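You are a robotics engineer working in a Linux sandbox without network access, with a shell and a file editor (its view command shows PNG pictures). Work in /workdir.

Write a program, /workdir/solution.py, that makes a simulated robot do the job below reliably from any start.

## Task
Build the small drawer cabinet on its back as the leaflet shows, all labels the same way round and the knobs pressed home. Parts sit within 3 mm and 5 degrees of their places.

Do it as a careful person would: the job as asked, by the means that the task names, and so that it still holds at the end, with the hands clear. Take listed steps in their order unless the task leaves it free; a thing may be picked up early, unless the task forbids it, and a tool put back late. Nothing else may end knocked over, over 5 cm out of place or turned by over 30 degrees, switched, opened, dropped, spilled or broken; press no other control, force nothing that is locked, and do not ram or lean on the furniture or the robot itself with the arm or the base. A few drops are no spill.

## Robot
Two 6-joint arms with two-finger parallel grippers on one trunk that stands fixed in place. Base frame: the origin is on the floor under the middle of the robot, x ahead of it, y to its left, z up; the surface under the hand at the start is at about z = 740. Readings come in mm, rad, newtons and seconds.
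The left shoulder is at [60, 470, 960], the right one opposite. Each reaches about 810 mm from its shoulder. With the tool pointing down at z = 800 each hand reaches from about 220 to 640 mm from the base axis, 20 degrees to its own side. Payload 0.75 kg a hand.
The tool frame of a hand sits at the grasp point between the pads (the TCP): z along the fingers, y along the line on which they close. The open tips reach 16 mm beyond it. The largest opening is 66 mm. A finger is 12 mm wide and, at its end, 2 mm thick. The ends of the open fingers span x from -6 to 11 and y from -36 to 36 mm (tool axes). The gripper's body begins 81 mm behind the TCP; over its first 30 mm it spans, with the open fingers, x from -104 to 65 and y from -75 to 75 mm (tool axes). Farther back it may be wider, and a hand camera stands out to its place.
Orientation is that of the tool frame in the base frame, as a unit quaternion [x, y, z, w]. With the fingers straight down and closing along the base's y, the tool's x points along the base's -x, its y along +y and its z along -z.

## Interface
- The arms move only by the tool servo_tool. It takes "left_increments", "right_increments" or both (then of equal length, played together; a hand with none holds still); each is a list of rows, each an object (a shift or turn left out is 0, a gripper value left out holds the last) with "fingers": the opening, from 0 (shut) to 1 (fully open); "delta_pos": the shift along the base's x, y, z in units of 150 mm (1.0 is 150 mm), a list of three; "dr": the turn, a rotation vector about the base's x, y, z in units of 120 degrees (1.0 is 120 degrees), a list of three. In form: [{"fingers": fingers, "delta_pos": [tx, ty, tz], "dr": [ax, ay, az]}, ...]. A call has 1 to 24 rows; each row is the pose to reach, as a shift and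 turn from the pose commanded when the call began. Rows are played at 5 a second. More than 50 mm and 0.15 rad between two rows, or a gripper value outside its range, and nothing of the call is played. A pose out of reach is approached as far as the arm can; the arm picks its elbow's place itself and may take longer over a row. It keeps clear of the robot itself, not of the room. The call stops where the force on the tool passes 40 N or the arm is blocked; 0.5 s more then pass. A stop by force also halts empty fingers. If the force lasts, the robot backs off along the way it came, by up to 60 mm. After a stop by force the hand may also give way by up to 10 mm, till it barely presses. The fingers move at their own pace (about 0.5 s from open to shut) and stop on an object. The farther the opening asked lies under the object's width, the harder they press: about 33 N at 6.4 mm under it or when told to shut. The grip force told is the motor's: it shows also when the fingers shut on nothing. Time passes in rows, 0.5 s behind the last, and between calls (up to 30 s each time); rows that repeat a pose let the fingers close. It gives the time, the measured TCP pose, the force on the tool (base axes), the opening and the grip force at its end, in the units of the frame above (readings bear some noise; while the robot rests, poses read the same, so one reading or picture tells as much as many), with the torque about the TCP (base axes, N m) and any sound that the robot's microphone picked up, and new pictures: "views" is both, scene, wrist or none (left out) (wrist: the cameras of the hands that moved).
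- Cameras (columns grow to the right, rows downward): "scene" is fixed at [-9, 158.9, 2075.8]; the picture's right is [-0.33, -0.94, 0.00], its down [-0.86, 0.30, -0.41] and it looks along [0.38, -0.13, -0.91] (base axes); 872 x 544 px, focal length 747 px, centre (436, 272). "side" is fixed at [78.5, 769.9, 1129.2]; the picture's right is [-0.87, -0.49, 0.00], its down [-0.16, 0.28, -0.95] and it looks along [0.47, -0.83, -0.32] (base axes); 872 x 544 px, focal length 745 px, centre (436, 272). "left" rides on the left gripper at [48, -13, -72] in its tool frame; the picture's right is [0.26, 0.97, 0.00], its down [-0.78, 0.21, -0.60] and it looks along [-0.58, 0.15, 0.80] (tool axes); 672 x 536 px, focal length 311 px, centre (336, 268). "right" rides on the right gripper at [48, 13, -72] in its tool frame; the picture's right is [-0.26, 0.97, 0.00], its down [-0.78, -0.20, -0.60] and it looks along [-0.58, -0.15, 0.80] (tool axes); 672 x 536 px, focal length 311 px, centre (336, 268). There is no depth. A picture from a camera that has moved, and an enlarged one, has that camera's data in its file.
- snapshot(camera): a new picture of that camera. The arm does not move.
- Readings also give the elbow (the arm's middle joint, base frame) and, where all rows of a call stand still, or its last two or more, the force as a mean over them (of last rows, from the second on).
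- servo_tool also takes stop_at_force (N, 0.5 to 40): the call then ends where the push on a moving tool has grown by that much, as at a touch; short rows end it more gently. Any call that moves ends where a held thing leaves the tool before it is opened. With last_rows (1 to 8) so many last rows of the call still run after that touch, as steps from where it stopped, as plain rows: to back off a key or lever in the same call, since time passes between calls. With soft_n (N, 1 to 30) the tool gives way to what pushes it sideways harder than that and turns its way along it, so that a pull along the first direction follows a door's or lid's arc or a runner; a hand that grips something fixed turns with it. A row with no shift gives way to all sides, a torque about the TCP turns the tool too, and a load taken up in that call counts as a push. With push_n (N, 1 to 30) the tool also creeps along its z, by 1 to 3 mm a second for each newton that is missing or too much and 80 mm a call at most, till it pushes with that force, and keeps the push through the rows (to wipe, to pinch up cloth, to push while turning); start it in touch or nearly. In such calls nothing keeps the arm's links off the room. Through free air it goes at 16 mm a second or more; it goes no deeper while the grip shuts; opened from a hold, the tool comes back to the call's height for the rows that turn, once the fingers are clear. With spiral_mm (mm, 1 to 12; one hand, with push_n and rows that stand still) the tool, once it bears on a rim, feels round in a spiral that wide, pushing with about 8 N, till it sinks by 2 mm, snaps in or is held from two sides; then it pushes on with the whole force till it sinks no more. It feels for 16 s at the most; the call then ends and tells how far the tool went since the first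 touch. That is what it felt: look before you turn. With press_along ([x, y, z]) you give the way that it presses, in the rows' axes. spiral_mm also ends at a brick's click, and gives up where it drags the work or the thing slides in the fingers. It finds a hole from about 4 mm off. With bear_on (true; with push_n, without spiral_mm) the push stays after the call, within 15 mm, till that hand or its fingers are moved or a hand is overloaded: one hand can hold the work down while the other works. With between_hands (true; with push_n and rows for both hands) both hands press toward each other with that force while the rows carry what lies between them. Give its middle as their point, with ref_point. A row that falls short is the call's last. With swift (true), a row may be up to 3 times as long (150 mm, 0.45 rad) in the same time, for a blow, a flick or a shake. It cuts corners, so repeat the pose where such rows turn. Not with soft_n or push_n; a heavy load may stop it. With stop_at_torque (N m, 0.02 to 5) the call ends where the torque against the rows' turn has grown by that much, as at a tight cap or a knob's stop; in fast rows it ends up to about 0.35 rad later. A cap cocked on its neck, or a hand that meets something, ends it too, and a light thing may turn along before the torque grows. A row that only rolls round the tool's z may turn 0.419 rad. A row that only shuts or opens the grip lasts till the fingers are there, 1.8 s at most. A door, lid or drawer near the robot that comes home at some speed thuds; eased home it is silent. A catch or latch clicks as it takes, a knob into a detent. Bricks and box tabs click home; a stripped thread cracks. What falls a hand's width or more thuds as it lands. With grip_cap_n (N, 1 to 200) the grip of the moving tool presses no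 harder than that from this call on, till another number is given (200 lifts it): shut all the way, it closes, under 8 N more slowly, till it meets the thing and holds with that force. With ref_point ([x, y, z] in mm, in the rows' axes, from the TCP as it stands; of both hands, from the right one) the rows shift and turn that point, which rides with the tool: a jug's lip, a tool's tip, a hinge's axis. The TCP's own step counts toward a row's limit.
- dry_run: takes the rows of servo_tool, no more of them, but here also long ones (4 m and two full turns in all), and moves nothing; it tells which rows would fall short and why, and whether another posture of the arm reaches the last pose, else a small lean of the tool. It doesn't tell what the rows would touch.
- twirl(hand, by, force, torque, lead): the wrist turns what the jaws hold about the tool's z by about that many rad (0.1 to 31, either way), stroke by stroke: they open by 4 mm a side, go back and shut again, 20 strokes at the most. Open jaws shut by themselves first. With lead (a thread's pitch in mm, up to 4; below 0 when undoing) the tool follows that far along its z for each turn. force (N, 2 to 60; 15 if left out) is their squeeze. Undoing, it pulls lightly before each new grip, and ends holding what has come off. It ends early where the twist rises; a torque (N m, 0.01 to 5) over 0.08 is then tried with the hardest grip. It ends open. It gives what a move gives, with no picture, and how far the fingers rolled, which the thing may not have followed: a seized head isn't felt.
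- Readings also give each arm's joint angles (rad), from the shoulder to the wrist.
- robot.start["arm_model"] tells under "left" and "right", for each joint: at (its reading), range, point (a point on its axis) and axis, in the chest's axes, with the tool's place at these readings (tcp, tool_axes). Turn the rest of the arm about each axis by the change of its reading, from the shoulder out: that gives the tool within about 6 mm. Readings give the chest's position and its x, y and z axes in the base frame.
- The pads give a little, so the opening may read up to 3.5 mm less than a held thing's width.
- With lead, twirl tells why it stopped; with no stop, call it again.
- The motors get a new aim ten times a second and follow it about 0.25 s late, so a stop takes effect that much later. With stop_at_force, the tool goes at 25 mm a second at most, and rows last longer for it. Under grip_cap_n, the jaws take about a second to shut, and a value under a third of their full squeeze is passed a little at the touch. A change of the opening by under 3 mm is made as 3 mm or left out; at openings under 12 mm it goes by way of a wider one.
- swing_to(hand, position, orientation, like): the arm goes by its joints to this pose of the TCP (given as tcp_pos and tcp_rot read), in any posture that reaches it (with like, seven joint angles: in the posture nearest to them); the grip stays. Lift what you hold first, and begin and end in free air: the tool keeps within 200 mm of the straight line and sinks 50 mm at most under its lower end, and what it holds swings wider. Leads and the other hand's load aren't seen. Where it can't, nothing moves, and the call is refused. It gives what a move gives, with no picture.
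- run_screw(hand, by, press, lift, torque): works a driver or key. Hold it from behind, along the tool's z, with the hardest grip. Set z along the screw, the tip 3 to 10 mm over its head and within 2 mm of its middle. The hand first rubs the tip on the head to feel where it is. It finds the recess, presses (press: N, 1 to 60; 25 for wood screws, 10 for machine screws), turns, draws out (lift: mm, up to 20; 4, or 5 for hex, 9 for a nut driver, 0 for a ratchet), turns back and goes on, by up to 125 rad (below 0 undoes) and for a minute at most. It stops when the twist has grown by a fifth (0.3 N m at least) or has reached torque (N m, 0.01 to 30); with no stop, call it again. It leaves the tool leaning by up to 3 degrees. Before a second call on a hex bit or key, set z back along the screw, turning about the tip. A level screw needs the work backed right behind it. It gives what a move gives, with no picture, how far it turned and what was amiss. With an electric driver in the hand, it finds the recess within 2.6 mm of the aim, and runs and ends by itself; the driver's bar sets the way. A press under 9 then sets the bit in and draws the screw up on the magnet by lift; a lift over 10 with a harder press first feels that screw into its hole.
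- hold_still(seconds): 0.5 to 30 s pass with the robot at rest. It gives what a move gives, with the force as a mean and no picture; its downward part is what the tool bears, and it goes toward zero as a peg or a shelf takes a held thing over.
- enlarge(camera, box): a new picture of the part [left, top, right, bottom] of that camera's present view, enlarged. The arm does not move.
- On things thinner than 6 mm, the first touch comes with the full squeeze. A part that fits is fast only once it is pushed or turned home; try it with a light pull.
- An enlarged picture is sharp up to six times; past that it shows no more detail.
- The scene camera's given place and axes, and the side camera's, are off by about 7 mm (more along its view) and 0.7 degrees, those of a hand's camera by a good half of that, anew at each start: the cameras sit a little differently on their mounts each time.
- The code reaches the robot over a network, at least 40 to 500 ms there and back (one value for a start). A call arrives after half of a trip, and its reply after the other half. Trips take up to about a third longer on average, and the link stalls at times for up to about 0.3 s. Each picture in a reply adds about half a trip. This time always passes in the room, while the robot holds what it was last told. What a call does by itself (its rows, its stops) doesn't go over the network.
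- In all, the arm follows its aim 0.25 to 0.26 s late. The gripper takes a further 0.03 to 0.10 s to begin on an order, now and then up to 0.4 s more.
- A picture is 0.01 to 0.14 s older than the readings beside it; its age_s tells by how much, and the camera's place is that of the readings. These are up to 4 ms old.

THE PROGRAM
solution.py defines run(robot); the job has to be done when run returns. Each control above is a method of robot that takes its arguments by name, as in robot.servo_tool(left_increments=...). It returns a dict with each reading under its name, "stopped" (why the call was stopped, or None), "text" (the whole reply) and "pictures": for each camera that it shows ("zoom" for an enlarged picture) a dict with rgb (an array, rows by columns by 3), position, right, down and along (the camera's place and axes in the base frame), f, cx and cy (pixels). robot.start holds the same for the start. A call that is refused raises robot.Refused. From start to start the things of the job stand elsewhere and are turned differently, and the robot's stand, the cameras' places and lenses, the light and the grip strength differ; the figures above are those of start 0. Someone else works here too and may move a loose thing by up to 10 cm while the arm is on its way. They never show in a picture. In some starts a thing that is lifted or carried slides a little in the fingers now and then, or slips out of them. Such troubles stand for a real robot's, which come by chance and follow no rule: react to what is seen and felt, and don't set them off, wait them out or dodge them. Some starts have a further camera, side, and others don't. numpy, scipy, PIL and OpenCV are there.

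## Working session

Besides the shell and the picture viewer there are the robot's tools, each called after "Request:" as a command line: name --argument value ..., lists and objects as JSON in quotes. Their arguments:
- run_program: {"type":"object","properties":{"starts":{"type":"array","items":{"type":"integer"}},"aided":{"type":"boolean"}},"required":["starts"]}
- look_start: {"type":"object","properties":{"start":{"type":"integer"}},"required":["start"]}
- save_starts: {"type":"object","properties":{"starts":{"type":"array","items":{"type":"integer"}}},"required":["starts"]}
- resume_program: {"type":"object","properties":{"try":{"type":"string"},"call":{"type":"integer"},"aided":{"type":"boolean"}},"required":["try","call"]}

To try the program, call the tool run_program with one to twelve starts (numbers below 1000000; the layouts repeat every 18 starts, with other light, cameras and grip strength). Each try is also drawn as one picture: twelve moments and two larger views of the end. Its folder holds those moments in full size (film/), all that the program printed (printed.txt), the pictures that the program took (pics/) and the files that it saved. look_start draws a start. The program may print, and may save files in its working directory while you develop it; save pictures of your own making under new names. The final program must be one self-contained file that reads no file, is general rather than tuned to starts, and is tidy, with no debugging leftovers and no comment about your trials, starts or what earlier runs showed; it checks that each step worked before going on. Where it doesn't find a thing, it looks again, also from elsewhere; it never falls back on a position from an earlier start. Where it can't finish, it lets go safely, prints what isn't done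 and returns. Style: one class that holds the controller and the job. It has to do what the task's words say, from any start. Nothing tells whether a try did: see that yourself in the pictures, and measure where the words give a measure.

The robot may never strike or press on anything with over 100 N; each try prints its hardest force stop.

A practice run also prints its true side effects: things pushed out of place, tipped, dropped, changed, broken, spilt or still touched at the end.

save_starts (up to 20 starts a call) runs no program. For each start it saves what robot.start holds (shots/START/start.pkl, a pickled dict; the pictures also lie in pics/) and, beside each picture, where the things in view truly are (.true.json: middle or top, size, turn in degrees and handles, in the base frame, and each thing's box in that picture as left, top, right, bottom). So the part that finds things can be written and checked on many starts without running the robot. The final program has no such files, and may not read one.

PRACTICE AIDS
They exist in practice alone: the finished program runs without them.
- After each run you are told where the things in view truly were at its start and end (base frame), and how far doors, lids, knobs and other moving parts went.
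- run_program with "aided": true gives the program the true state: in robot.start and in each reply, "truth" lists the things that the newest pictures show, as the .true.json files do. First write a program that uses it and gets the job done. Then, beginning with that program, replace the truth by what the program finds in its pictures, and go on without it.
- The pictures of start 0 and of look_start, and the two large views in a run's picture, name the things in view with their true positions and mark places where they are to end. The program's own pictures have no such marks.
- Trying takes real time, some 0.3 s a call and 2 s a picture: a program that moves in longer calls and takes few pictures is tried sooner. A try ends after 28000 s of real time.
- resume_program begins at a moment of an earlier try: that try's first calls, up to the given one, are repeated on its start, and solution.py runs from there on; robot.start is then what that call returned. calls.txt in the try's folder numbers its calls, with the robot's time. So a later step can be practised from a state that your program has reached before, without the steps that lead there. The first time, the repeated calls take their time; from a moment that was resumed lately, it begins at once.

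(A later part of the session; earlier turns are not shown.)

```bash
cd /workdir && cat p/e_find.py
```

```text
    # ------------------------------------------------------------------------ calibration

    def search_board(self, view):
        """Poses at which the board may lie in this view, best first."""
        pairs = [((x, s * 92, 12), (x, s * 107, 12)) for x in range(-80, 81, 16) for s in (-1, 1)]
        for y, s in zip(*grid(range(-80, 81, 20), (-1, 1))):
            pairs += [((s * 106, y, 12), (s * 119, y, 12)), ((s * 84, y, 12), (s * GROOVE_X, y, 12))]
        pairs, images = np.array(pairs, float), [self.brightness(view, 2.5)]
        x, y, angle = grid(range(250, 680, 8), range(-280, 220, 8), range(0, 180, 6))
        found = self.peaks(lambda poses: self.contrast([view], images, poses, pairs),
                           flat(x, y, TABLE, angle), freedom(6, 0.04, 8), 4)
        return [T for T, _ in found]

    @staticmethod
    def weights(information):
        spread = 0.25 * np.linalg.inv(information) + np.diag(freedom(0.3, 0.0012) ** 2)
        return np.linalg.inv(np.linalg.cholesky(spread))

    def sight_fingertips(self, arm, views):
        """Measures the camera's pose against the open fingers, the only things that stay dark in all views."""
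        view = self.node(arm.mount, lens=arm.lens, rgb=views[0].rgb, screens=NO_BOXES,
                         smooth=np.percentile([v.smooth for v in views], 80, axis=0).astype(np.float32))
        tips = self.node(np.eye(4), shape=FINGERTIPS)
        information = self.fit([view], [tips], [(view, freedom(4, 0.008, 8))], WIDE)
        if tips.match > 0.6:
            arm.tips_sighting = Record(seen=view.local, weights=self.weights(information))
            if self.solve_calibration() is None:
                arm.tips_sighting = None

    def sight_board(self, arm, view, guesses, rounds):
        """Measures the camera's pose against the board, as one more fact for the calibration."""
        best, kept = None, self.board.local
        for T in guesses:
            self.board.local = T
            camera = view.local
            information = self.fit([view], [self.board], [(view, freedom(8, 0.03))], rounds)
            if self.board.match > 0.6 and self.board.shown > 150 and (best is None or self.board.match > best[0]):
                best = self.board.match, T, inv(T) @ view.local, information
            view.local = camera
        self.board.local = kept
        if best is None:
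            return False
        _, T, seen, information = best
        if not self.sightings:
            self.board.local = flat(*at(T)[:2], TABLE, heading(T[:3, 0]))
        elif T[:3, 0] @ kept[:3, 0] < 0:
            seen = turn(Z, 180) @ seen
        self.sightings.append(Record(arm=arm, told=view.told, seen=seen, weights=self.weights(information)))
        if self.solve_calibration() is None:
            self.sightings.pop()
            return False
        return True

    def solve_calibration(self):
        """Finds each arm's joint offsets, camera mount and base, and the board, from all sightings."""
        sigma = np.tile(np.r_[OFFSET_SPREAD, freedom(2.5, 0.005, 5), freedom(2, 0.004, 3, 0.006)], 2)
        board = self.board.local

        def unpack(x, arm):
            offsets, mount, base = (x[3:] * sigma).reshape(2, 3, 6)[int(arm is self.right)]
            about = pose(place=arm.shoulder)
            return offsets, arm.told_mount @ twist(mount), about @ twist(base) @ inv(about)

        def misfit(x):
            out = [x[3:]]
            for arm in self.arms:
                own = [s for s in self.sightings if s.arm is arm]
                if own:
                    offsets, mount, base = unpack(x, arm)
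                    cameras = base @ self.forward(arm, np.array([s.told for s in own]) + offsets) @ mount
                    seen = board @ flat(x[0], x[1], 0, x[2]) @ np.array([s.seen for s in own])
                    out += [s.weights @ e for s, e in zip(own, untwist(inv(seen) @ cameras))]
                    if arm.tips_sighting:
                        out.append(arm.tips_sighting.weights @ untwist(inv(arm.tips_sighting.seen) @ mount))
            return np.concatenate(out)

        x = least_squares(misfit, np.zeros(39), max_nfev=30).x
        if abs(misfit(x)).max() > 6:
            return None
        self.board.local = board @ flat(x[0], x[1], 0, x[2])
        for arm in self.arms:
            told, aim = arm.q - arm.offsets, arm.aim - arm.offsets
            arm.offsets, arm.mount, arm.base = unpack(x, arm)
            arm.q, arm.aim = told + arm.offsets, aim + arm.offsets
            arm.tool.local = self.tool_at(arm, arm.q)
        return misfit(x)

    def calibrate(self):
        """The arms are degrees off their readings: each looks at the board from many postures."""
        self.board = self.board or self.add_thing("board", BOARD, flat(450, -40, TABLE, 0))
        for arm in self.arms:
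            self.park(self.other(arm))
            tried, seen = [], 0
            while seen < 8 and len(tried) < 16:
                points = apply(self.board.local @ shift(z=1), BOARD.points[::8])
                if tried:
                    def cost(qs, cameras):
                        return -3 * norm((qs[:, None] - np.array(tried)) * (2, 1.5, 1, 1, 1, 0.5)).min(1)
                    view = self.look(arm, points, elevations=(45, 60, 75, 88), distances=(220, 270, 330),
                                     cost=cost, share=0.6)
                else:
                    view = self.look(arm, points, elevations=(65, 75), distances=(330,), share=0.6)
                tried.append(arm.q)
                if view and (seen and self.sight_board(arm, view, [self.board.local], WIDE)
                             or self.sight_board(arm, view, self.search_board(view), WIDE)):
                    seen += 1
                    self.album.append(view)
            if seen < 4:
                raise Setback(f"the {arm.name} camera does not find the board")
            self.sight_fingertips(arm, [view for view in self.album if view.arm is arm])
        for view in self.album:
            q = view.told + view.arm.offsets
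            view.local = self.tool_at(view.arm, q) @ view.arm.mount
            view.screens[:len(view.screens) // 2] = grown(np.delete(self.arm_boxes(view.arm, q, FULL_OPENING), -4, 0), 1.0)
        for arm in self.arms:
            self.learn_table_colour(arm, [view for view in self.album if view.arm is arm])
        return True

    # ------------------------------------------------------------------------ finding things

    def look_round(self, arm, spots, views, extent=(90, 90, 50)):
        """Adds views of these patches of the table, each from a place not used yet."""
        self.park(self.other(arm))
        for x, y in spots:
            centre = np.array([x, y, self.floor(np.array([(x, y, 0)]))[0] + extent[2]])

            def cost(qs, cameras):
                near = sum(np.maximum(1 - norm(at(cameras) - at(view.local)) / 130, 0) for view in views)
                ways = (at(cameras) - centre) / norm(at(cameras) - centre)[:, None]
                return 0.3 * abs(qs - arm.q).sum(1) + 3 * near - 2 * ways[:, 2]
            patch = centre + np.transpose(grid((-1, 0, 1), (-1, 0, 1), 0)) * extent
            view = self.look(arm, patch, elevations=(50, 62, 75, 88), distances=(260, 310), cost=cost, share=0.65)
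            views += [view] if view else []
        return views

    def find_rack(self, views):
        """Finds the rack by the bright top edges of its panels, and tells the panels apart by their marks."""
        pairs = [((x, y, 98), (x, y + s * 11, 98)) for x, y, s in zip(*grid(range(-80, 81, 20), RACK_SLOTS, (-1, 1)))]
        pairs += [((s * 83, y, 98), (s * 103, y, 98)) for y in RACK_SLOTS for s in (-1, 1)] * 2
        pairs, images = np.array(pairs, float), [self.brightness(view, 2.0) for view in views]
        x, y, angle = grid(range(330, 620, 12), range(80, 420, 5), range(-40, 41, 4))
        found = self.peaks(lambda poses: self.contrast(views, images, poses, pairs),
                           flat(x, y, TABLE, angle), freedom(4, 0.03, 4, 0.001), 3)
        images, wanted = [self.brightness(view, 0.3) for view in views], [SIDE] * 2 + [PLAIN] * 3 + [SLOTTED, UPRIGHT]
        for T, _ in found:
            rack = self.node(T)
            slots = [self.node(shift(y=y, z=RACK_FLOOR), rack, shape=PLAIN) for y in RACK_SLOTS]
            self.fit(views, slots, [(rack, freedom(8, 0.02, 3, 0.005))] + [(v, freedom(1, 0.003)) for v in views[1:]])
            table = []
            for slot in slots:
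                options = {}
                for shape, angle in (PLAIN, 0), (SLOTTED, 0), (UPRIGHT, 0), (SIDE, 0), (SIDE, 180):
                    panel = self.node(self.world(slot) @ turn(Z, angle), shape=shape)
                    self.fit(views, [panel], [(panel, np.array([3, 0.7, 0.7, 0.01, 0.002, 0.005]))],
                             hiding=self.things + [s for s in slots if s is not slot])
                    panel.score = 2 * panel.match + self.contrast(views, images, panel.local[None], shape.marks)[0]
                    options.setdefault(shape.kind, []).append(panel)
                table.append([max(options[shape.kind], key=lambda p: p.score) for shape in wanted])
            rows, columns = linear_sum_assignment([[-panel.score for panel in row] for row in table])
            panels = [table[r][c] for r, c in zip(rows, columns)]
            if min(panel.match for panel in panels) > 0.6:
                self.rack = self.add_thing("rack", RACK, rack.local)
                for panel in panels:
                    self.add_thing(panel.shape.kind, panel.shape, panel.local)
                return True
        return False

    def learn_table_colour(self, arm, views):
        """Round the board, the table is the least red of what the camera sees."""
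        around = apply(self.board.local, BOARD.points[:200] * (1.12, 1.12, 0))
        hues = np.concatenate([self.lookup(view, self.hues(view), np.eye(4)[None], around)[0]
                               [~hidden(at(view.local), around, view.screens)] for view in views])
        hues = hues[np.isfinite(hues).all(1) & hues.any(1)]
        arm.table_hue = np.median(hues[hues[:, 0] < np.percentile(hues[:, 0], 15) + 0.1], 0)

    @staticmethod
    def rim_pairs(half_x, half_y, inset, outset):
        """Pairs of points just inside and outside the edges of a level rectangle."""
        pairs = []
        for (along, a), (across, b) in ((X, half_x), (Y, half_y)), ((Y, half_y), (X, half_x)):
            for k, s in zip(*grid(np.linspace(-a, a, 4 * int(a ** 0.35) + 3)[1::2], (-1, 1))):
                pairs.append((k * along + s * max(b - inset, 0) * across, k * along + s * (b + outset) * across))
        return np.array(pairs)

    def try_drawer(self, shape, T, views, paint, table, others):
        """Fits a drawer to the views from this pose on, and scores how well its edges and colours agree."""
        trial = self.node(T, shape=shape, score=0.0)
        self.fit(views, [trial], [(trial, freedom(4, 0.04))], hiding=others)
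        hits = shown = 0
        for view, painted, bare in zip(views, paint, table):
            own = self.node(trial.local, shape=shape)
            self.fit([view], [own], [(own, freedom(1.5, 0.005))], FINE, others)
            hits, shown = hits + own.match * own.shown, shown + own.shown
            for points, image in (shape.painted, 2 * painted - 1), (shape.bare, -painted - bare):
                seen = ~hidden(at(view.local), apply(own.local, points), own.local @ shape.solid)
                trial.score += 2 * np.nansum(self.lookup(view, image, own.local[None], points)[0, seen])
        trial.match, trial.shown, trial.score = hits / max(shown, 1), shown, trial.score + hits - 0.55 * shown
        return trial

    def drawer_tops(self, size, height):
        """Where a face of this size may be on top of a drawer this high: ranges of z, x and y, and how it may be tilted."""
        x0, x1, y0, y1 = LOOSE_AREA
        regions = [(TABLE + height + np.array([0, TRAY_TOP]), np.arange(x0, x1, 5.0), np.arange(y0, y1, 5.0), np.eye(4)[None])]
        if len(self.done) >= len(CARCASS):
            way, lean = grid(range(0, 360, 45), (20, 40, 60) if min(size) > 3 else ())
            x, y = at(self.board.local)[:2, None] + np.arange(-140, 141, 5.0)
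            regions.append((TABLE + CARCASS_TOP + np.linspace(0, height, 9), x, y,
                            np.concatenate([np.eye(4)[None], turn(Z, way) @ turn(Y, lean) @ turn(Z, -way)])))
        return regions

    def off_leaflet(self, points):
        """Which points lie neither on the leaflet, which shows drawers too, nor behind it."""
        leaflet = self.named("leaflet")
        behind, aside, _ = apply(inv(leaflet.local if leaflet else shift(1000)), points).T
        return (behind < -15) | (abs(aside) > 260)

    def find_drawer(self, shape, colour, views):
        """Finds the face of the coloured front that is on top, then the way of lying that agrees best."""
        a, others, found = shape.size[0] / 2, self.things, []
        paint, table = (self.tinted(views, name, self.loose("drawer", "rack")) for name in (colour, "table"))
        taken = np.concatenate([ROBOT_BODY] + [self.world(t) @ t.shape.hull for t in others if t.shape.kind == "drawer"])
        for size, height, faces in [((a, 23.5), 88, [shift(z=88)]),
                                    ((a, 3), 47, [shift(0, s * 23.5, 85) @ turn(X, -90 * s) for s in (-1, 1)]),
                                    ((3, 23.5), 2 * a, [shift(s * a, 0, 85) @ turn(Y, 90 * s) for s in (-1, 1)])]:
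            faces, pairs = [face @ turn(Z, angle) for face in faces for angle in (0, 180)], self.rim_pairs(*size, 5, 9)
            for zs, xs, ys, tilts in self.drawer_tops(size, height):
                z, x, y = grid(zs, xs, ys)
                votes = self.share(views, paint, np.c_[x, y, z]) * self.off_leaflet(np.c_[x, y, z])
                best = np.argsort(-cv2.blur(votes.reshape(-1, len(ys)), (5, 5)), None)[:max(800 // len(tilts), 80)]
                poses = shift(x, y, z)[best, None, None] @ tilts[:, None] @ turn(Z, np.arange(0, 180, 10))
                peaks = self.peaks(lambda some: self.contrast(views, paint, some, pairs), poses.reshape(-1, 4, 4),
                                   freedom(7, 0.06, 4), 3)
                found += [(score, T, faces) for T, score in peaks
                          if gap(T @ shift(z=-3) @ SPECK[None], taken)[0] > 0 and self.off_leaflet(at(T))[0]]
        top = max((score for score, _, _ in found), default=0)
        trials = [(self.try_drawer(shape, T @ inv(face), views, paint, table, others), face, faces)
                  for score, T, faces in sorted(found, key=lambda f: -f[0])[:5] for face in faces if score >= 0.55 * top]
        if not trials:
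            return None
        best, face, faces = max(trials, key=lambda t: t[0].score)
        best, second, *_ = sorted((self.try_drawer(shape, best.local @ face @ inv(f), views, paint, table, others)
                                   for f in faces), key=lambda t: -t.score)
        best.lead = best.score - second.score
        return best

    def find_tray(self, views):
        images = self.tinted(views, "tray", self.things, 2.0)
        pairs = self.rim_pairs(150, 125, 8, 10) + TRAY_TOP * Z
        x, y, angle = grid(range(360, 620, 10), range(-440, -200, 10), range(-15, 16, 5))
        (T, _), = self.peaks(lambda poses: self.contrast(views, images, poses, pairs), flat(x, y, TABLE, angle),
                             freedom(6, 0.03, 0.01, 1e-5), 1)
        tray = self.node(T, shape=TRAY)
        self.fit(views, [tray], [(tray, freedom(5, 0.02, 0.5, 0.001))])
        return tray

    def find_leaflet(self, views):
        images = self.tinted(views, "paper", self.things, 2.0)
        pairs = [((0, y, 8), (0, y, -10)) for y in range(-200, 201, 25)]
        pairs += [((0, s * 202, z), (0, s * 222, z)) for z in range(10, 200, 20) for s in (-1, 1)]
        pairs = apply(turn(Y, 30), np.reshape(pairs, (-1, 3)))
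        x, y, angle = grid(range(520, 800, 8), range(-160, 200, 10), range(-24, 25, 4))
        (T, _), = self.peaks(lambda poses: self.contrast(views, images, poses, pairs.reshape(-1, 2, 3)),
                             flat(x, y, TABLE, angle), freedom(6, 0.03, 0.01, 1e-5), 1)
        leaflet = self.node(T @ turn(Y, 30), shape=LEAFLET)
        self.fit(views, [leaflet], [(leaflet, freedom(4, 0.01))])
        return leaflet

    def find_table_edge(self, views):
        """The x of the table's front edge."""
        xs, ys = np.arange(130.0, 400, 4), np.arange(-300.0, 300, 20)
        images = self.tinted(views, "table", self.things)
        shares = self.share(views, images, np.transpose(grid(xs, ys, TABLE))).reshape(len(xs), -1).mean(1)
        return xs[np.convolve(shares, np.repeat([1, -1], 5), "valid").argmax() + 5] - 2

    def floor(self, places):
        """The height of what a thing would rest on at these places."""
        heights = np.full(len(places), TABLE)
        for thing, top in (self.tray, TRAY_TOP), (self.board, CARCASS_TOP if self.done else BOARD_TOP):
            if thing:
                heights[(abs(apply(inv(thing.local), places)[:, :2]) < thing.shape.size[:2] / 2).all(1)] = TABLE + top
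        return heights

    def paleness(self, view, knob=None):
        """An image in which bare wood stands out from what it lies on; known things but this knob are veiled."""
        hues = self.hues(view) - view.arm.table_hue
        others = [t for t in self.things if t.shape is not TRAY and t is not knob]
        covers = [self.world(t, view) @ t.shape.hull for t in others]
        image = self.veiled(view, hues[..., 2] + 2 * np.minimum(hues[..., 0], 0.3), np.concatenate([view.screens] + covers))
        if len(self.done) < len(CARCASS + CELLS):
            return image
        on_fronts = np.isnan(self.veiled(view, hues[..., 0], self.board.local @ FRONTS))
        return np.where(on_fronts, self.tinted([view], "knob", [t for t in others if t.shape is KNOB])[0], image)

    def knob_likeness(self, view, image, centre):
        """A function that tells for poses near this place how well a knob's outline agrees with the image, or None."""
        across, eye = np.transpose(grid(np.arange(-21, 22, 1.2), np.arange(-21, 22, 1.2))), at(view.local)
        across = across[norm(across) < 21]
        points = centre + across @ np.linalg.svd((centre - eye)[None])[2][1:]
        values = self.lookup(view, image, np.eye(4)[None], points)[0]
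        shown = np.isfinite(values)
        if shown[norm(across) < 12].mean() < 0.9 or shown.mean() < 0.65:
            return None
        rays, values = points[shown] - eye, values[shown] - values[shown].mean()
        low, high, radius = KNOB_SLICES.T.astype(np.float32)[..., None, None]

        def likeness(poses):
            x, y, z = np.moveaxis(apply(inv(poses), eye), -1, 0).astype(np.float32)
            a, b, c = np.moveaxis(rays @ poses[:, :3, :3], -1, 0).astype(np.float32)
            level = a * a + b * b + 1e-3
            nearest = z - c * (x * a + y * b) / level
            beyond = np.maximum(np.maximum(low - nearest, nearest - high), 0)
            away = np.sqrt((x * b - y * a) ** 2 / level + beyond ** 2 * (level / (c * c + 1e-3)))
            mask = np.clip((radius - away)[4 * int(tilt(poses[0]) < 8):].max(0) / 1.2 + 0.5, 0, 1)
            return mask @ values / (norm(mask - mask.mean(1, keepdims=True)) * np.hypot(norm(values), 2.5) + 1e-6)
        return likeness

    def fit_knob(self, views, images, T):
        """Slides and swivels a knob to fit the view that shows it best. Tells its pose, and its likeness in up to three."""
        standing, centre = tilt(T) < 8, apply(T, 16 * Z)[0]
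        rest, ways, fits = shift(*-centre) @ T, np.array([at(view.local) - centre for view in views]), []
        x, y, angle = grid(range(-6, 7, 3), range(-6, 7, 3), [0] if standing else range(0, 360, 30))
        for k in np.argsort(norm(ways) ** 4 / ways[:, 2] ** 3):
            likeness = len(fits) < 3 and self.knob_likeness(views[k], images[k], centre)
            if likeness:
                guesses = fits[0][0] @ shift(x, y)[angle == 0] if fits else shift(*centre) @ flat(x, y, 0, angle)
                fits.append(self.peaks(lambda poses: likeness(poses @ rest), guesses,
                                       freedom(2, 0 if standing else 0.2, 0, 0), 1 if standing or fits else 2, count=40)[0])
        if not fits:
            return T, 0.0
        return fits[0][0] @ rest, sum(score for _, score in fits) / (len(fits) + 0.1 * (len(views) > len(fits) == 1))

    def fit_knob_tilt(self, views, T):
        """A lying knob may be propped on an edge: tells the pose that fits all these views best, and its likeness."""
        centre = apply(T, 18 * Z)[0]
        tests = [test for test in (self.knob_likeness(view, self.paleness(view), centre) for view in views) if test]
        x, y, angle = grid(range(-6, 7, 3), range(-6, 7, 3), range(0, 360, 30))
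        best = T, 0.0
        for floor in np.unique(self.floor(centre + CUBE * 6)) if tests else []:
            for rest in knob_resting(np.array([73, 90, 105, 120, 135, 180])):
                found, likeness = self.peaks(lambda poses: np.mean([test(poses @ rest) for test in tests], 0),
                                             flat(centre[0] + x, centre[1] + y, floor, angle), freedom(2, 0.2, 0, 0), 2, count=40)[0]
                best = max(best, (found @ rest, likeness), key=lambda fit: fit[1])
        return best

    def find_standing_knobs(self, views):
        """Poses of the knobs that stand in the tray's holes, or loosely in the drawers'."""
        images = [self.paleness(view) for view in views]
        homes = [place.ways[0].home for place in self.unfilled(HOLES) if not self.unfilled(CELLS)]
        holes = list(apply(self.tray.local, TRAY_HOLES - 6 * Z)) + [at(self.board.local @ home) for home in homes]
        found = [self.fit_knob(views, images, shift(*hole)) for hole in holes]
        return [T for (T, likeness), hole in zip(found, holes)
                if likeness > 0.5 and (hole[2] < TABLE + 50 or likeness > 0.7 and norm(at(T) - hole) < 2.5)]

    def find_lying_knobs(self, views):
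        """Poses at which knobs seem to lie, likeliest first."""
        images = [self.paleness(view) for view in views]
        places = np.transpose(grid(np.arange(*LOOSE_AREA[:2], 4.0), np.arange(*LOOSE_AREA[2:], 4.0), 0))
        places[:, 2] = self.floor(places) + 8
        ways, votes, shown = apply(turn(Z, np.arange(0, 360, 45)), X)[:, 0], 0, 0
        for view, image in zip(views, images):
            values = self.lookup(view, image, pose(place=places), np.vstack([3 * ways[::2], 21 * ways]))
            rise = values[:, :4].min(1) - np.sort(np.nan_to_num(values[:, 4:], nan=0), 1)[:, -3]
            votes, shown = votes + np.clip(np.nan_to_num(rise), 0, 0.6), shown + np.isfinite(rise)
        votes, found = votes / (shown + 0.7), []
        while len(found) < 8 and votes.max() > 0.15:
            place = places[votes.argmax()]
            found.append(self.fit_knob(views, images, shift(*place - 8 * Z) @ KNOB_LYING))
            votes[norm(places[:, :2] - place[:2]) < 28] = 0
        return [T for T, likeness in sorted(found, key=lambda f: -f[1]) if likeness > 0.55]
```

```bash
cd /workdir && cat p/g_job.py
```

```text
    # ------------------------------------------------------------------------ the survey

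    def survey(self):
        """Finds everything on the table. What was not looked at stays out of bounds."""
        rack_views, views = [], []
        self.things = [self.board]
        for y in 230, 160, 300, 230:
            self.look_round(self.left, [(470, y)] * 3, rack_views, (100, 150, 90))
            if self.find_rack(rack_views[-4:]):
                break
        else:
            raise Setback("the rack of panels is not to be found")
        self.look_round(self.right, TRAY_SIDE, views)
        for spots in [(600, -150), (600, -50), (600, 50)], [(680, -100), (680, 0), (680, 100)], []:
            leaflet = self.find_leaflet(self.album + rack_views + views)
            if leaflet.match > 0.7 and leaflet.shown > 300:
                self.add_thing("leaflet", LEAFLET, leaflet.local)
                self.unexplored = self.unexplored[:1]
                break
            self.look_round(self.right, spots, views)
        self.find_drawers(views)
        tray = self.find_tray(self.album + views)
        if tray.match < 0.6:
            raise Setback("the tray is not to be found")
        self.tray = self.add_thing("tray", TRAY, tray.local)
        self.table_edge = self.find_table_edge(self.album + views)
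        self.find_knobs(views)
        self.unexplored, self.album = boxes((at(self.rack.local)[0] + 130, 1000, 200, 900, TABLE, TABLE + 125)), []
        return True

    def loose(self, *kinds):
        return [t for t in self.things if t.shape.kind in kinds and t.parent is None]

    def forget(self, things):
        self.things = [t for t in self.things if not any(t is gone for gone in things)]

    def find_drawers(self, views):
        """Finds the drawers that are not in the cabinet, adding views where these leave doubt."""
        self.forget(self.loose("drawer"))
        for colour, shape, _, _ in sorted(DRAWERS, key=lambda row: ("blue", "red", "green", "yellow", "wide").index(row[0])):
            if self.named(colour + " drawer"):
                continue
            for spots in (), WHOLE_TABLE[:3], WHOLE_TABLE[3:], None:
                trial = self.find_drawer(shape, colour, views)
                if trial and trial.match > 0.75 and trial.score > 150 and trial.lead > 30:
                    self.add_thing(colour + " drawer", shape, trial.local)
                    break
                if spots is None:
                    print(f"The {colour} drawer is not to be found.")
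                    break
                self.look_round(self.right, ([apply(trial.local, 44 * Z)[0, :2]] * 2 if trial else []) + list(spots), views)

    def find_knobs(self, views):
        """Finds the knobs that are not in the cabinet. One that seems to lie about gets a look from near."""
        self.forget(self.loose("knob"))
        for T in self.find_standing_knobs(views):
            self.add_thing("knob", KNOB, T)
        missing = len(HOLES) - sum(t.shape is KNOB for t in self.things)
        for T in self.find_lying_knobs(views)[:missing + 3] if missing > 0 else []:
            around = apply(T, 18 * Z) + (CUBE + Z) * (16, 16, 3)
            near, _ = self.views_of(self.right, around, 3, elevations=(50, 65, 80), distances=(170, 210, 260))
            T, likeness = self.fit_knob_tilt(near, T)
            if likeness > 0.66:
                self.add_thing("knob", KNOB, T)
                missing -= 1
                if not missing:
                    break

    def survey_loose(self):
        """Looks anew for the drawers and knobs, which may have been moved or have fallen onto the cabinet."""
        kept, self.unexplored = self.unexplored, boxes((180, 1000, -900, 900, TABLE, TABLE + 125))
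        spots = TRAY_SIDE
        if not self.unfilled(CARCASS):
            self.unexplored = np.concatenate([self.unexplored, self.board.local @ OVER_CABINET])
            spots = [at(self.board.local)[:2]] * 3 + TRAY_SIDE
        try:
            views, before = self.look_round(self.right, spots, []), self.tray.local
            self.fit(views, [self.tray], [(self.tray, freedom(5, 0.02, 0.5, 0.001))], WIDE)
            self.tray.local = self.tray.local if self.tray.match > 0.6 else before
            self.find_drawers(views)
            self.find_knobs(views)
        finally:
            self.unexplored = kept

    def find_panel(self, grip):
        """Looks for a panel where it was last known, in its place, and where it was taken from."""
        thing, home = grip.thing, self.board.local @ grip.place.ways[grip.way].home
        nearest_first = sorted([home, grip.origin], key=lambda T: norm(at(T) - at(thing.local)))
        last = thing.local
        for T in nearest_first:
            thing.local = T
            top = corners(thing.shape, T, (1, 1, 1.3))[1::2]
            views = self.views_of(self.left, top, 3, elevations=(40, 55, 70), distances=(250, 300), share=0.7)[0]
            guesses = [last] * bool(norm(at(T) - at(last)) < 40) + list(shift(z=np.array([0, 15, 35])) @ T)
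            self.best_fit(views, thing, [(guess, freedom(5, 0.04), WIDE) for guess in guesses], 0.85)
            if thing.match > 0.7:
                return
        thing.local = last
        raise Setback(f"the {thing.name} is not to be found")

    # ------------------------------------------------------------------------ making room

    def free_spots(self, thing, rests, reserved):
        """Poses in which the thing can rest on the table or on the tray, clear of everything else."""
        x, y, angle = grid(np.arange(self.table_edge + 25, 660, 20), np.arange(-555, 0, 15), range(0, 360, 30))
        poses = (flat(x, y, self.floor(np.c_[x, y, 0 * x]), angle)[:, None] @ rests).reshape(-1, 4, 4)
        hulls = poses @ thing.shape.hull
        rims, bearing = apply(grown(hulls, 8), CUBE), apply(grown(hulls, 12), CUBE * 0.6)
        level = (self.floor(bearing.reshape(-1, 3)).reshape(-1, 8) > TABLE).all(1)
        level |= gap(hulls[:, None], self.tray.local @ TRAY.hull) > 15
        others = np.concatenate([ROBOT_BODY, WALL, self.obstacles(skip=[thing, self.tray])[len(self.room):], reserved])
        room = gap(hulls[:, None], others)
        usable = level & (room > (22 if np.ptp(rims[0, :, 2]) > 80 else 10)) & (rims[..., 0].min(1) > self.table_edge + 5)
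        return poses[usable], (norm(at(poses)[:, :2] - (430, -300)) / 400 - room / 60)[usable]

    def set_down(self, arm, T):
        self.bring(arm, shift(z=10) @ T)
        self.carry(arm, shift(z=-0.5) @ T, stride=2, free=False)
        self.let_go(arm)

    def resting_ways(self, thing):
        """Ways for a drawer or knob to rest, best first, each with the grips that take it on from there."""
        if thing.shape is KNOB:
            return [(KNOB_LYING, LYING_KNOB_GRIPS)]
        place = next(cell for cell in CELLS if cell.name == thing.name)
        tools = self.site @ np.array([way.poses for way in place.ways])[:, None] @ place.grips.holds[:, None]
        costs = np.where(self.ease_along(self.right, self.angles(self.right, tools)).max(0) > 0.25, place.grips.cost, np.inf)
        front, wall, *_ = drawer_carrying_grips(thing.shape)
        on_side = shift(z=23.5) @ turn(X, 90) @ shift(z=-44)
        on_end = shift(z=thing.shape.size[0] / 2) @ turn(Y, np.array([90, -90])) @ shift(z=-44)
        slanted = [chosen(grips, abs(grips.holds[:, 2, 2] + 0.7) < 0.1) for grips in (wall, front)]
        return [(np.eye(4), chosen(place.grips, costs < costs.min() + 0.25)), (on_side, slanted[0]),
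                (on_end, slanted[1]), (on_side, chosen(wall, wall.cost < 0.15))]

    def plan_laying(self, thing, reserved=NO_BOXES):
        """A grip for moving a drawer or knob to a free spot from which it can be taken on to its place, or None."""
        families = knob_carrying_grips(thing.local) if thing.shape is KNOB else drawer_carrying_grips(thing.shape)
        options = [(arm, grips) for arm in self.arms for grips in families if self.access(arm, thing, grips)[0].max() > 0]
        for rests, next_grips in self.resting_ways(thing) if options else []:
            spots, costs = self.free_spots(thing, rests, reserved)
            if not len(spots) or not len(next_grips.holds):
                continue
            ease, room = np.concatenate([self.access(self.right, thing, next_grips, some, self.loose("drawer"), self.site @ CABINET)
                                         for some in np.array_split(spots, len(spots) // 300 + 1)], 1)
            prospect = np.where(ease > 0.15, 2 * np.minimum(ease, 0.6) + 0.1 * room - next_grips.cost, -np.inf).max(1)
            good = prospect > -np.inf
            spots, costs = spots[good], (costs - prospect + 0.3 * self.random.random(len(costs)))[good]
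            # A knob that was propped up is let go as it was, and drops flat.
            propped = inv(KNOB_LYING) @ knob_resting(min(tilt(thing.local), 120)) if thing.shape is KNOB else np.eye(4)
            ways = shift(z=np.array([25, 0])) @ spots[:, None] @ propped
            plan = self.best_of(self.plan_grip(arm, thing, grips, ways, costs) for arm, grips in options)
            if plan:
                plan.spot, plan.release = spots[plan.way], ways[plan.way, 1]
                return plan
        return None

    def lay_anew(self, plan):
        self.take(plan)
        self.lift_clear(plan.arm, 40)
        if plan.thing.shape is not KNOB:
            self.fit_held([self.shoot(plan.arm)], plan.thing)
        self.set_down(plan.arm, plan.release)
        plan.thing.local = plan.spot

    def fixtures(self):
        return np.concatenate([ROBOT_BODY] + [t.local @ t.shape.hull for t in self.loose("rack", "tray", "leaflet")])

    def drag_way(self, site):
        """Poses along which the board slides to the site without meeting anything fixed, or None."""
        start = self.board.local @ turn(Z, 180 * (site[:3, 0] @ self.board.local[:3, 0] < 0))
        needed = min(gap(start @ BOARD.hull[None], self.fixtures())[0] - 1, 8)
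        for attempt in range(300):
            via = between(start, site, self.random.uniform(0.2, 0.8))
            via = via @ flat(*self.random.normal(size=2) * min(attempt, 60), 0, self.random.normal() * min(attempt / 3, 25))
            way = np.concatenate([between(start, via, np.arange(6) / 6), between(via, site, np.arange(7) / 6)])
            if gap(way[:, None] @ BOARD.hull, self.fixtures()).min() >= needed and at(way)[:, 0].min() > self.table_edge + 55:
                return way @ inv(start) @ self.board.local
        return None

    def choose_site(self):
        """Where on the table the left arm reaches all of the carcass best, and the right arm all the cells."""
        x, y, angle = grid(np.arange(max(self.table_edge + 68, 310), 440, 12), range(-130, 80, 8), range(0, 360, 10))
        sites = np.concatenate([self.board.local @ turn(Z, np.array([0, 180])), flat(x, y, TABLE, angle)])
        overhang = self.table_edge - corners(BOARD, sites)[..., 0].min(1)
        usable = (gap(sites[:, None] @ BOARD.hull, self.fixtures()) > 13) & (overhang < 66)
        sites, merits = sites[usable], []
        for arm, places in (self.left, CARCASS), (self.right, CELLS):
            for place in places:
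                some, start = place.grips.few, 1
                if arm is self.left:
                    gone = self.loose("side") if place.shape is not SIDE else ()
                    start = np.max([self.access(arm, t, place.grips, gone=gone)[0][some] for t in self.candidates(place)], 0)
                tools = np.array([way.poses[[0, 5, -2]] for way in place.ways])[:, None] @ place.grips.holds[some, None]
                ease = np.minimum(start, [self.ease_along(arm, self.angles(arm, site @ tools)) for site in sites])
                merits.append((2 * np.minimum(ease, 0.6) + 3 * np.minimum(ease, 0.1) - place.grips.cost[some]).max((1, 2)))
        turned = abs(wrap(heading(sites[:, :3, 0]) - heading(self.board.local[:3, 0]), 180))
        merit = (np.min(merits, 0) + np.mean(merits, 0) - turned / 300 - np.maximum(overhang[usable], 0) / 150
                 + 0.15 * sites[:, 0, 1])
        return next((site for site in sites[np.argsort(-merit)[:40]] if self.drag_way(site) is not None), self.board.local)

    def locate_board(self):
        points = apply(self.board.local @ shift(z=1 if len(self.cabinet()) == 1 else 90), BOARD.points[::8])
        for arm in [arm for arm in (self.right, self.left) if not arm.held] * 2:
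            view = self.look(arm, points, elevations=(60, 75, 88), distances=(260, 320), share=0.6,
                             cost=lambda qs, cameras: 0.3 * abs(qs - arm.q).sum(1) + self.random.random(len(qs)))
            last = flat(*at(self.board.local)[:2], TABLE, heading(self.board.local[:3, 0]))
            for T in [last] + self.search_board(view) if view else []:
                self.board.local = T @ turn(Z, 180 * (T[:3, 0] @ last[:3, 0] < 0))
                try:
                    return self.find_cabinet(view)
                except Setback:
                    self.board.local = last
        raise Setback("the board is not to be found")

    def drag_board(self, way):
        """Pinches the board's rim beside a groove and slides it along the way, or as much of it as one grip allows."""
        for count, grips in product((13, 9, 6, 4), BOARD_GRIPS):
            plan = self.best_of(self.plan_grip(arm, self.board, grips, [way[:count]]) for arm in self.arms)
            if plan:
                break
        else:
            raise Setback("no way to take hold of the board")
        arm = plan.arm
        self.take(plan)
        height = shift(z=at(self.world(self.board))[2] - TABLE)
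        self.carry(arm, *height @ way[1:count], stride=4, free=False)
        for _ in range(2):
            lag = (at(way[count - 1]) - at(self.world(self.board))) * (1, 1, 0)
            self.glide(arm, pose(place=np.clip(lag, -15, 15)) @ self.tool_at(arm, arm.aim), stride=3, free=False)
        self.glide(arm, arm.tool.local, free=False)
        self.let_go(arm)
        arm.fingers = FULL_OPENING
        self.locate_board()

    def place_board(self):
        """Takes one step toward having the board at its site. Tells whether it is there."""
        if self.site is None:
            self.site = self.choose_site()
        if self.site[:3, 0] @ self.board.local[:3, 0] < 0:
            self.board.local = self.board.local @ turn(Z, 180)
        there = norm(corners(BOARD, self.site) - corners(BOARD, self.board.local)).max() < 13
        way = self.board.local[None] if there else self.drag_way(self.site)
        if way is None:
            self.site = None
            raise Setback("no way to slide the board")
        swept = (way[:, None] @ BOARD.hull)[:, 0]
        in_the_way = [t for t in self.loose("drawer", "knob") if not (t.shape is KNOB and tilt(t.local) < 8)
                      and gap(t.local @ t.shape.hull[None], swept)[0] < (3 if there else 10)]
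        plan = next(filter(None, (self.plan_laying(thing, swept) for thing in in_the_way)), None)
        if plan:
            self.lay_anew(plan)
        elif not there:
            self.drag_board(way)
            if in_the_way:
                self.survey_loose()
        return there and not plan

    # ------------------------------------------------------------------------ the job

    def unfilled(self, places):
        return [place for place in places if not any(place is done for done in self.done)]

    def candidates(self, place):
        return [t for t in self.loose(place.shape.kind) if t.name == place.name]

    def plan_mounting(self, place):
        ways = self.board.local @ np.array([way.poses for way in place.ways])
        plans = []
        for thing in self.candidates(place):
            grips = LYING_KNOB_GRIPS if thing.shape is KNOB and tilt(thing.local) > 8 else place.grips
            plans += [self.plan_grip(arm, thing, grips, ways, place.costs) for arm in self.arms]
        plan = self.best_of(plans)
        if plan:
            plan.place = place
        return plan

    def adopt(self, place):
        """Secures a part that has dropped into this place by itself. Tells whether there is one."""
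        for thing, way in product(self.candidates(place) if place is not self.botched else [], place.ways):
            local = inv(self.board.local) @ thing.local
            miss = abs(corners(thing.shape, local) - corners(thing.shape, way.home)).max(0)
            if (miss < (8, 8, 25)).all():
                self.attach(thing, self.board)
                thing.place, thing.home, self.snapped = place, local if thing.shape is KNOB else way.home, False
                self.secure(self.left if self.unfilled(CARCASS) else self.right, thing, at_hand=False)
                return True
        return False

    def mount_one(self, places):
        """Takes one step toward filling these places. Tells whether all are filled."""
        places = self.unfilled(places)
        if not places:
            return True
        plan = next((arm.grip for arm in self.arms if arm.held), None)
        if plan is None and any(map(self.adopt, places)):
            return False
        if plan is None:
            # A panel with little choice gets the first pick from the rack; a drawer that is easy makes room.
            plans = [plan for plan in map(self.plan_mounting, places[:1] if places[0].shape is KNOB else places) if plan]
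            plan = (max if places[0].shape.kind == "drawer" else min)(plans, key=lambda plan: plan.merit, default=None)
            if places[0].shape.kind in ("drawer", "knob") and (plan is None or plan.ease < 0.2 and not self.moves[plan.thing.name]):
                things = [t for place in places for t in self.candidates(place) if t.shape is not KNOB or tilt(t.local) > 8]
                detour = next(filter(None, map(self.plan_laying, sorted(things, key=lambda t: self.moves[t.name]))), None)
                if detour and self.moves[detour.thing.name] < 8:
                    self.moves[detour.thing.name] += 1
                    self.lay_anew(detour)
                    return False
            if plan is None:
                raise Setback(f"no {places[0].name} can be taken up")
            self.take(plan)
            self.lift_clear(plan.arm, 60)
        self.insert(plan.arm, plan.place, plan.way)
        return False

    def check_cabinet(self):
        """Looks whether all panels and drawers still sit in their places, and presses down any that have come up."""
        arm, parts = self.left if self.unfilled(CELLS) else self.right, self.cabinet()[1:]
        arm.fingers = FULL_OPENING
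        views, _ = self.views_of(arm, corners(BOARD, self.board.local @ shift(z=90))[1::2], 3,
                                 elevations=(45, 60, 75), distances=(230, 280), share=0.7)
        for thing in parts:
            if self.misplacement(views, thing) > 3 and not self.press_down(arm, thing, at_hand=False):
                print(f"The {thing.name} does not seem to sit in its place.")
            thing.local = thing.home
        return True

    def free_hand(self, arm, keep):
        """Gets a hand into free air. It may keep a part that it is to mount and still holds well; others it puts back."""
        if not arm.in_step:
            self.resync(arm)
        low = self.clearance(arm, arm.q[None])[0] < 20
        if arm.held and (arm.opening < 1.5 or arm.held is self.board):
            self.let_go(arm)
            self.lift(arm, 50)
        elif arm.held:
            self.lift_clear(arm, 30 * low, stride=4, free=False)
            if not (keep and self.grips_it(arm) and hasattr(arm.grip, "place")):
                self.set_down(arm, arm.grip.origin)
        elif low:
            self.set_fingers(arm, max(arm.opening, arm.grip.opening if arm.grip else 0))
            self.draw_back(arm, free=False)
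        arm.fingers = 0 if arm.held else FULL_OPENING

    def recover(self, setbacks):
        """Frees the hands, and looks anew at whatever may have moved. After some setbacks a drawer or knob is gripped anew."""
        for arm in self.arms:
            self.free_hand(arm, keep=bool(self.unfilled(CARCASS)) or setbacks % 2)
        if self.table_edge is None:
            return
        for thing in self.things:
            if thing.parent is self.board and self.unfilled([thing.place]):
                self.attach(thing, None)
        self.locate_board()
        grip = self.last_grip
        if any(arm.held for arm in self.arms):
            return
        if grip and grip.thing.shape.kind not in ("board", "drawer", "knob") and grip.thing.parent is None:
            self.find_panel(grip)
        else:
            self.survey_loose()

    def persist(self, step, *arguments):
        """Repeats a step until it tells that it is through; after a setback it looks again and goes on."""
        setbacks, troubled, done = 0, False, len(self.done)
        for _ in range(60):
            try:
                if troubled:
                    self.recover(setbacks)
                troubled = False
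                if step(*arguments):
                    return
            except (Setback, self.robot.Refused) as setback:
                print(f"Setback: {setback}.")
                setbacks, troubled, done = 1 + setbacks * (done == len(self.done)), True, len(self.done)
                if setbacks > 5:
                    raise Setback("too many setbacks in a row")
        raise Setback("the work does not get on")

    def build(self):
        try:
            for step in self.calibrate, self.survey, self.place_board:
                self.persist(step)
            for places in CARCASS[:2], CARCASS[2:4], CARCASS[4:5], CARCASS[5:6], CARCASS[6:], CELLS, HOLES:
                self.persist(self.mount_one, places)
            self.persist(self.check_cabinet)
        except Setback as setback:
            print(f"Stopped: {setback}.")
            print("Not mounted:", ", ".join(place.name for place in self.unfilled(CARCASS + CELLS + HOLES)) or "nothing")
        for arm in self.arms:
            try:
                self.free_hand(arm, keep=False)
                self.park(arm)
            except (Setback, self.robot.Refused) as setback:
                print(f"In clearing the hands, {setback}.")
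```

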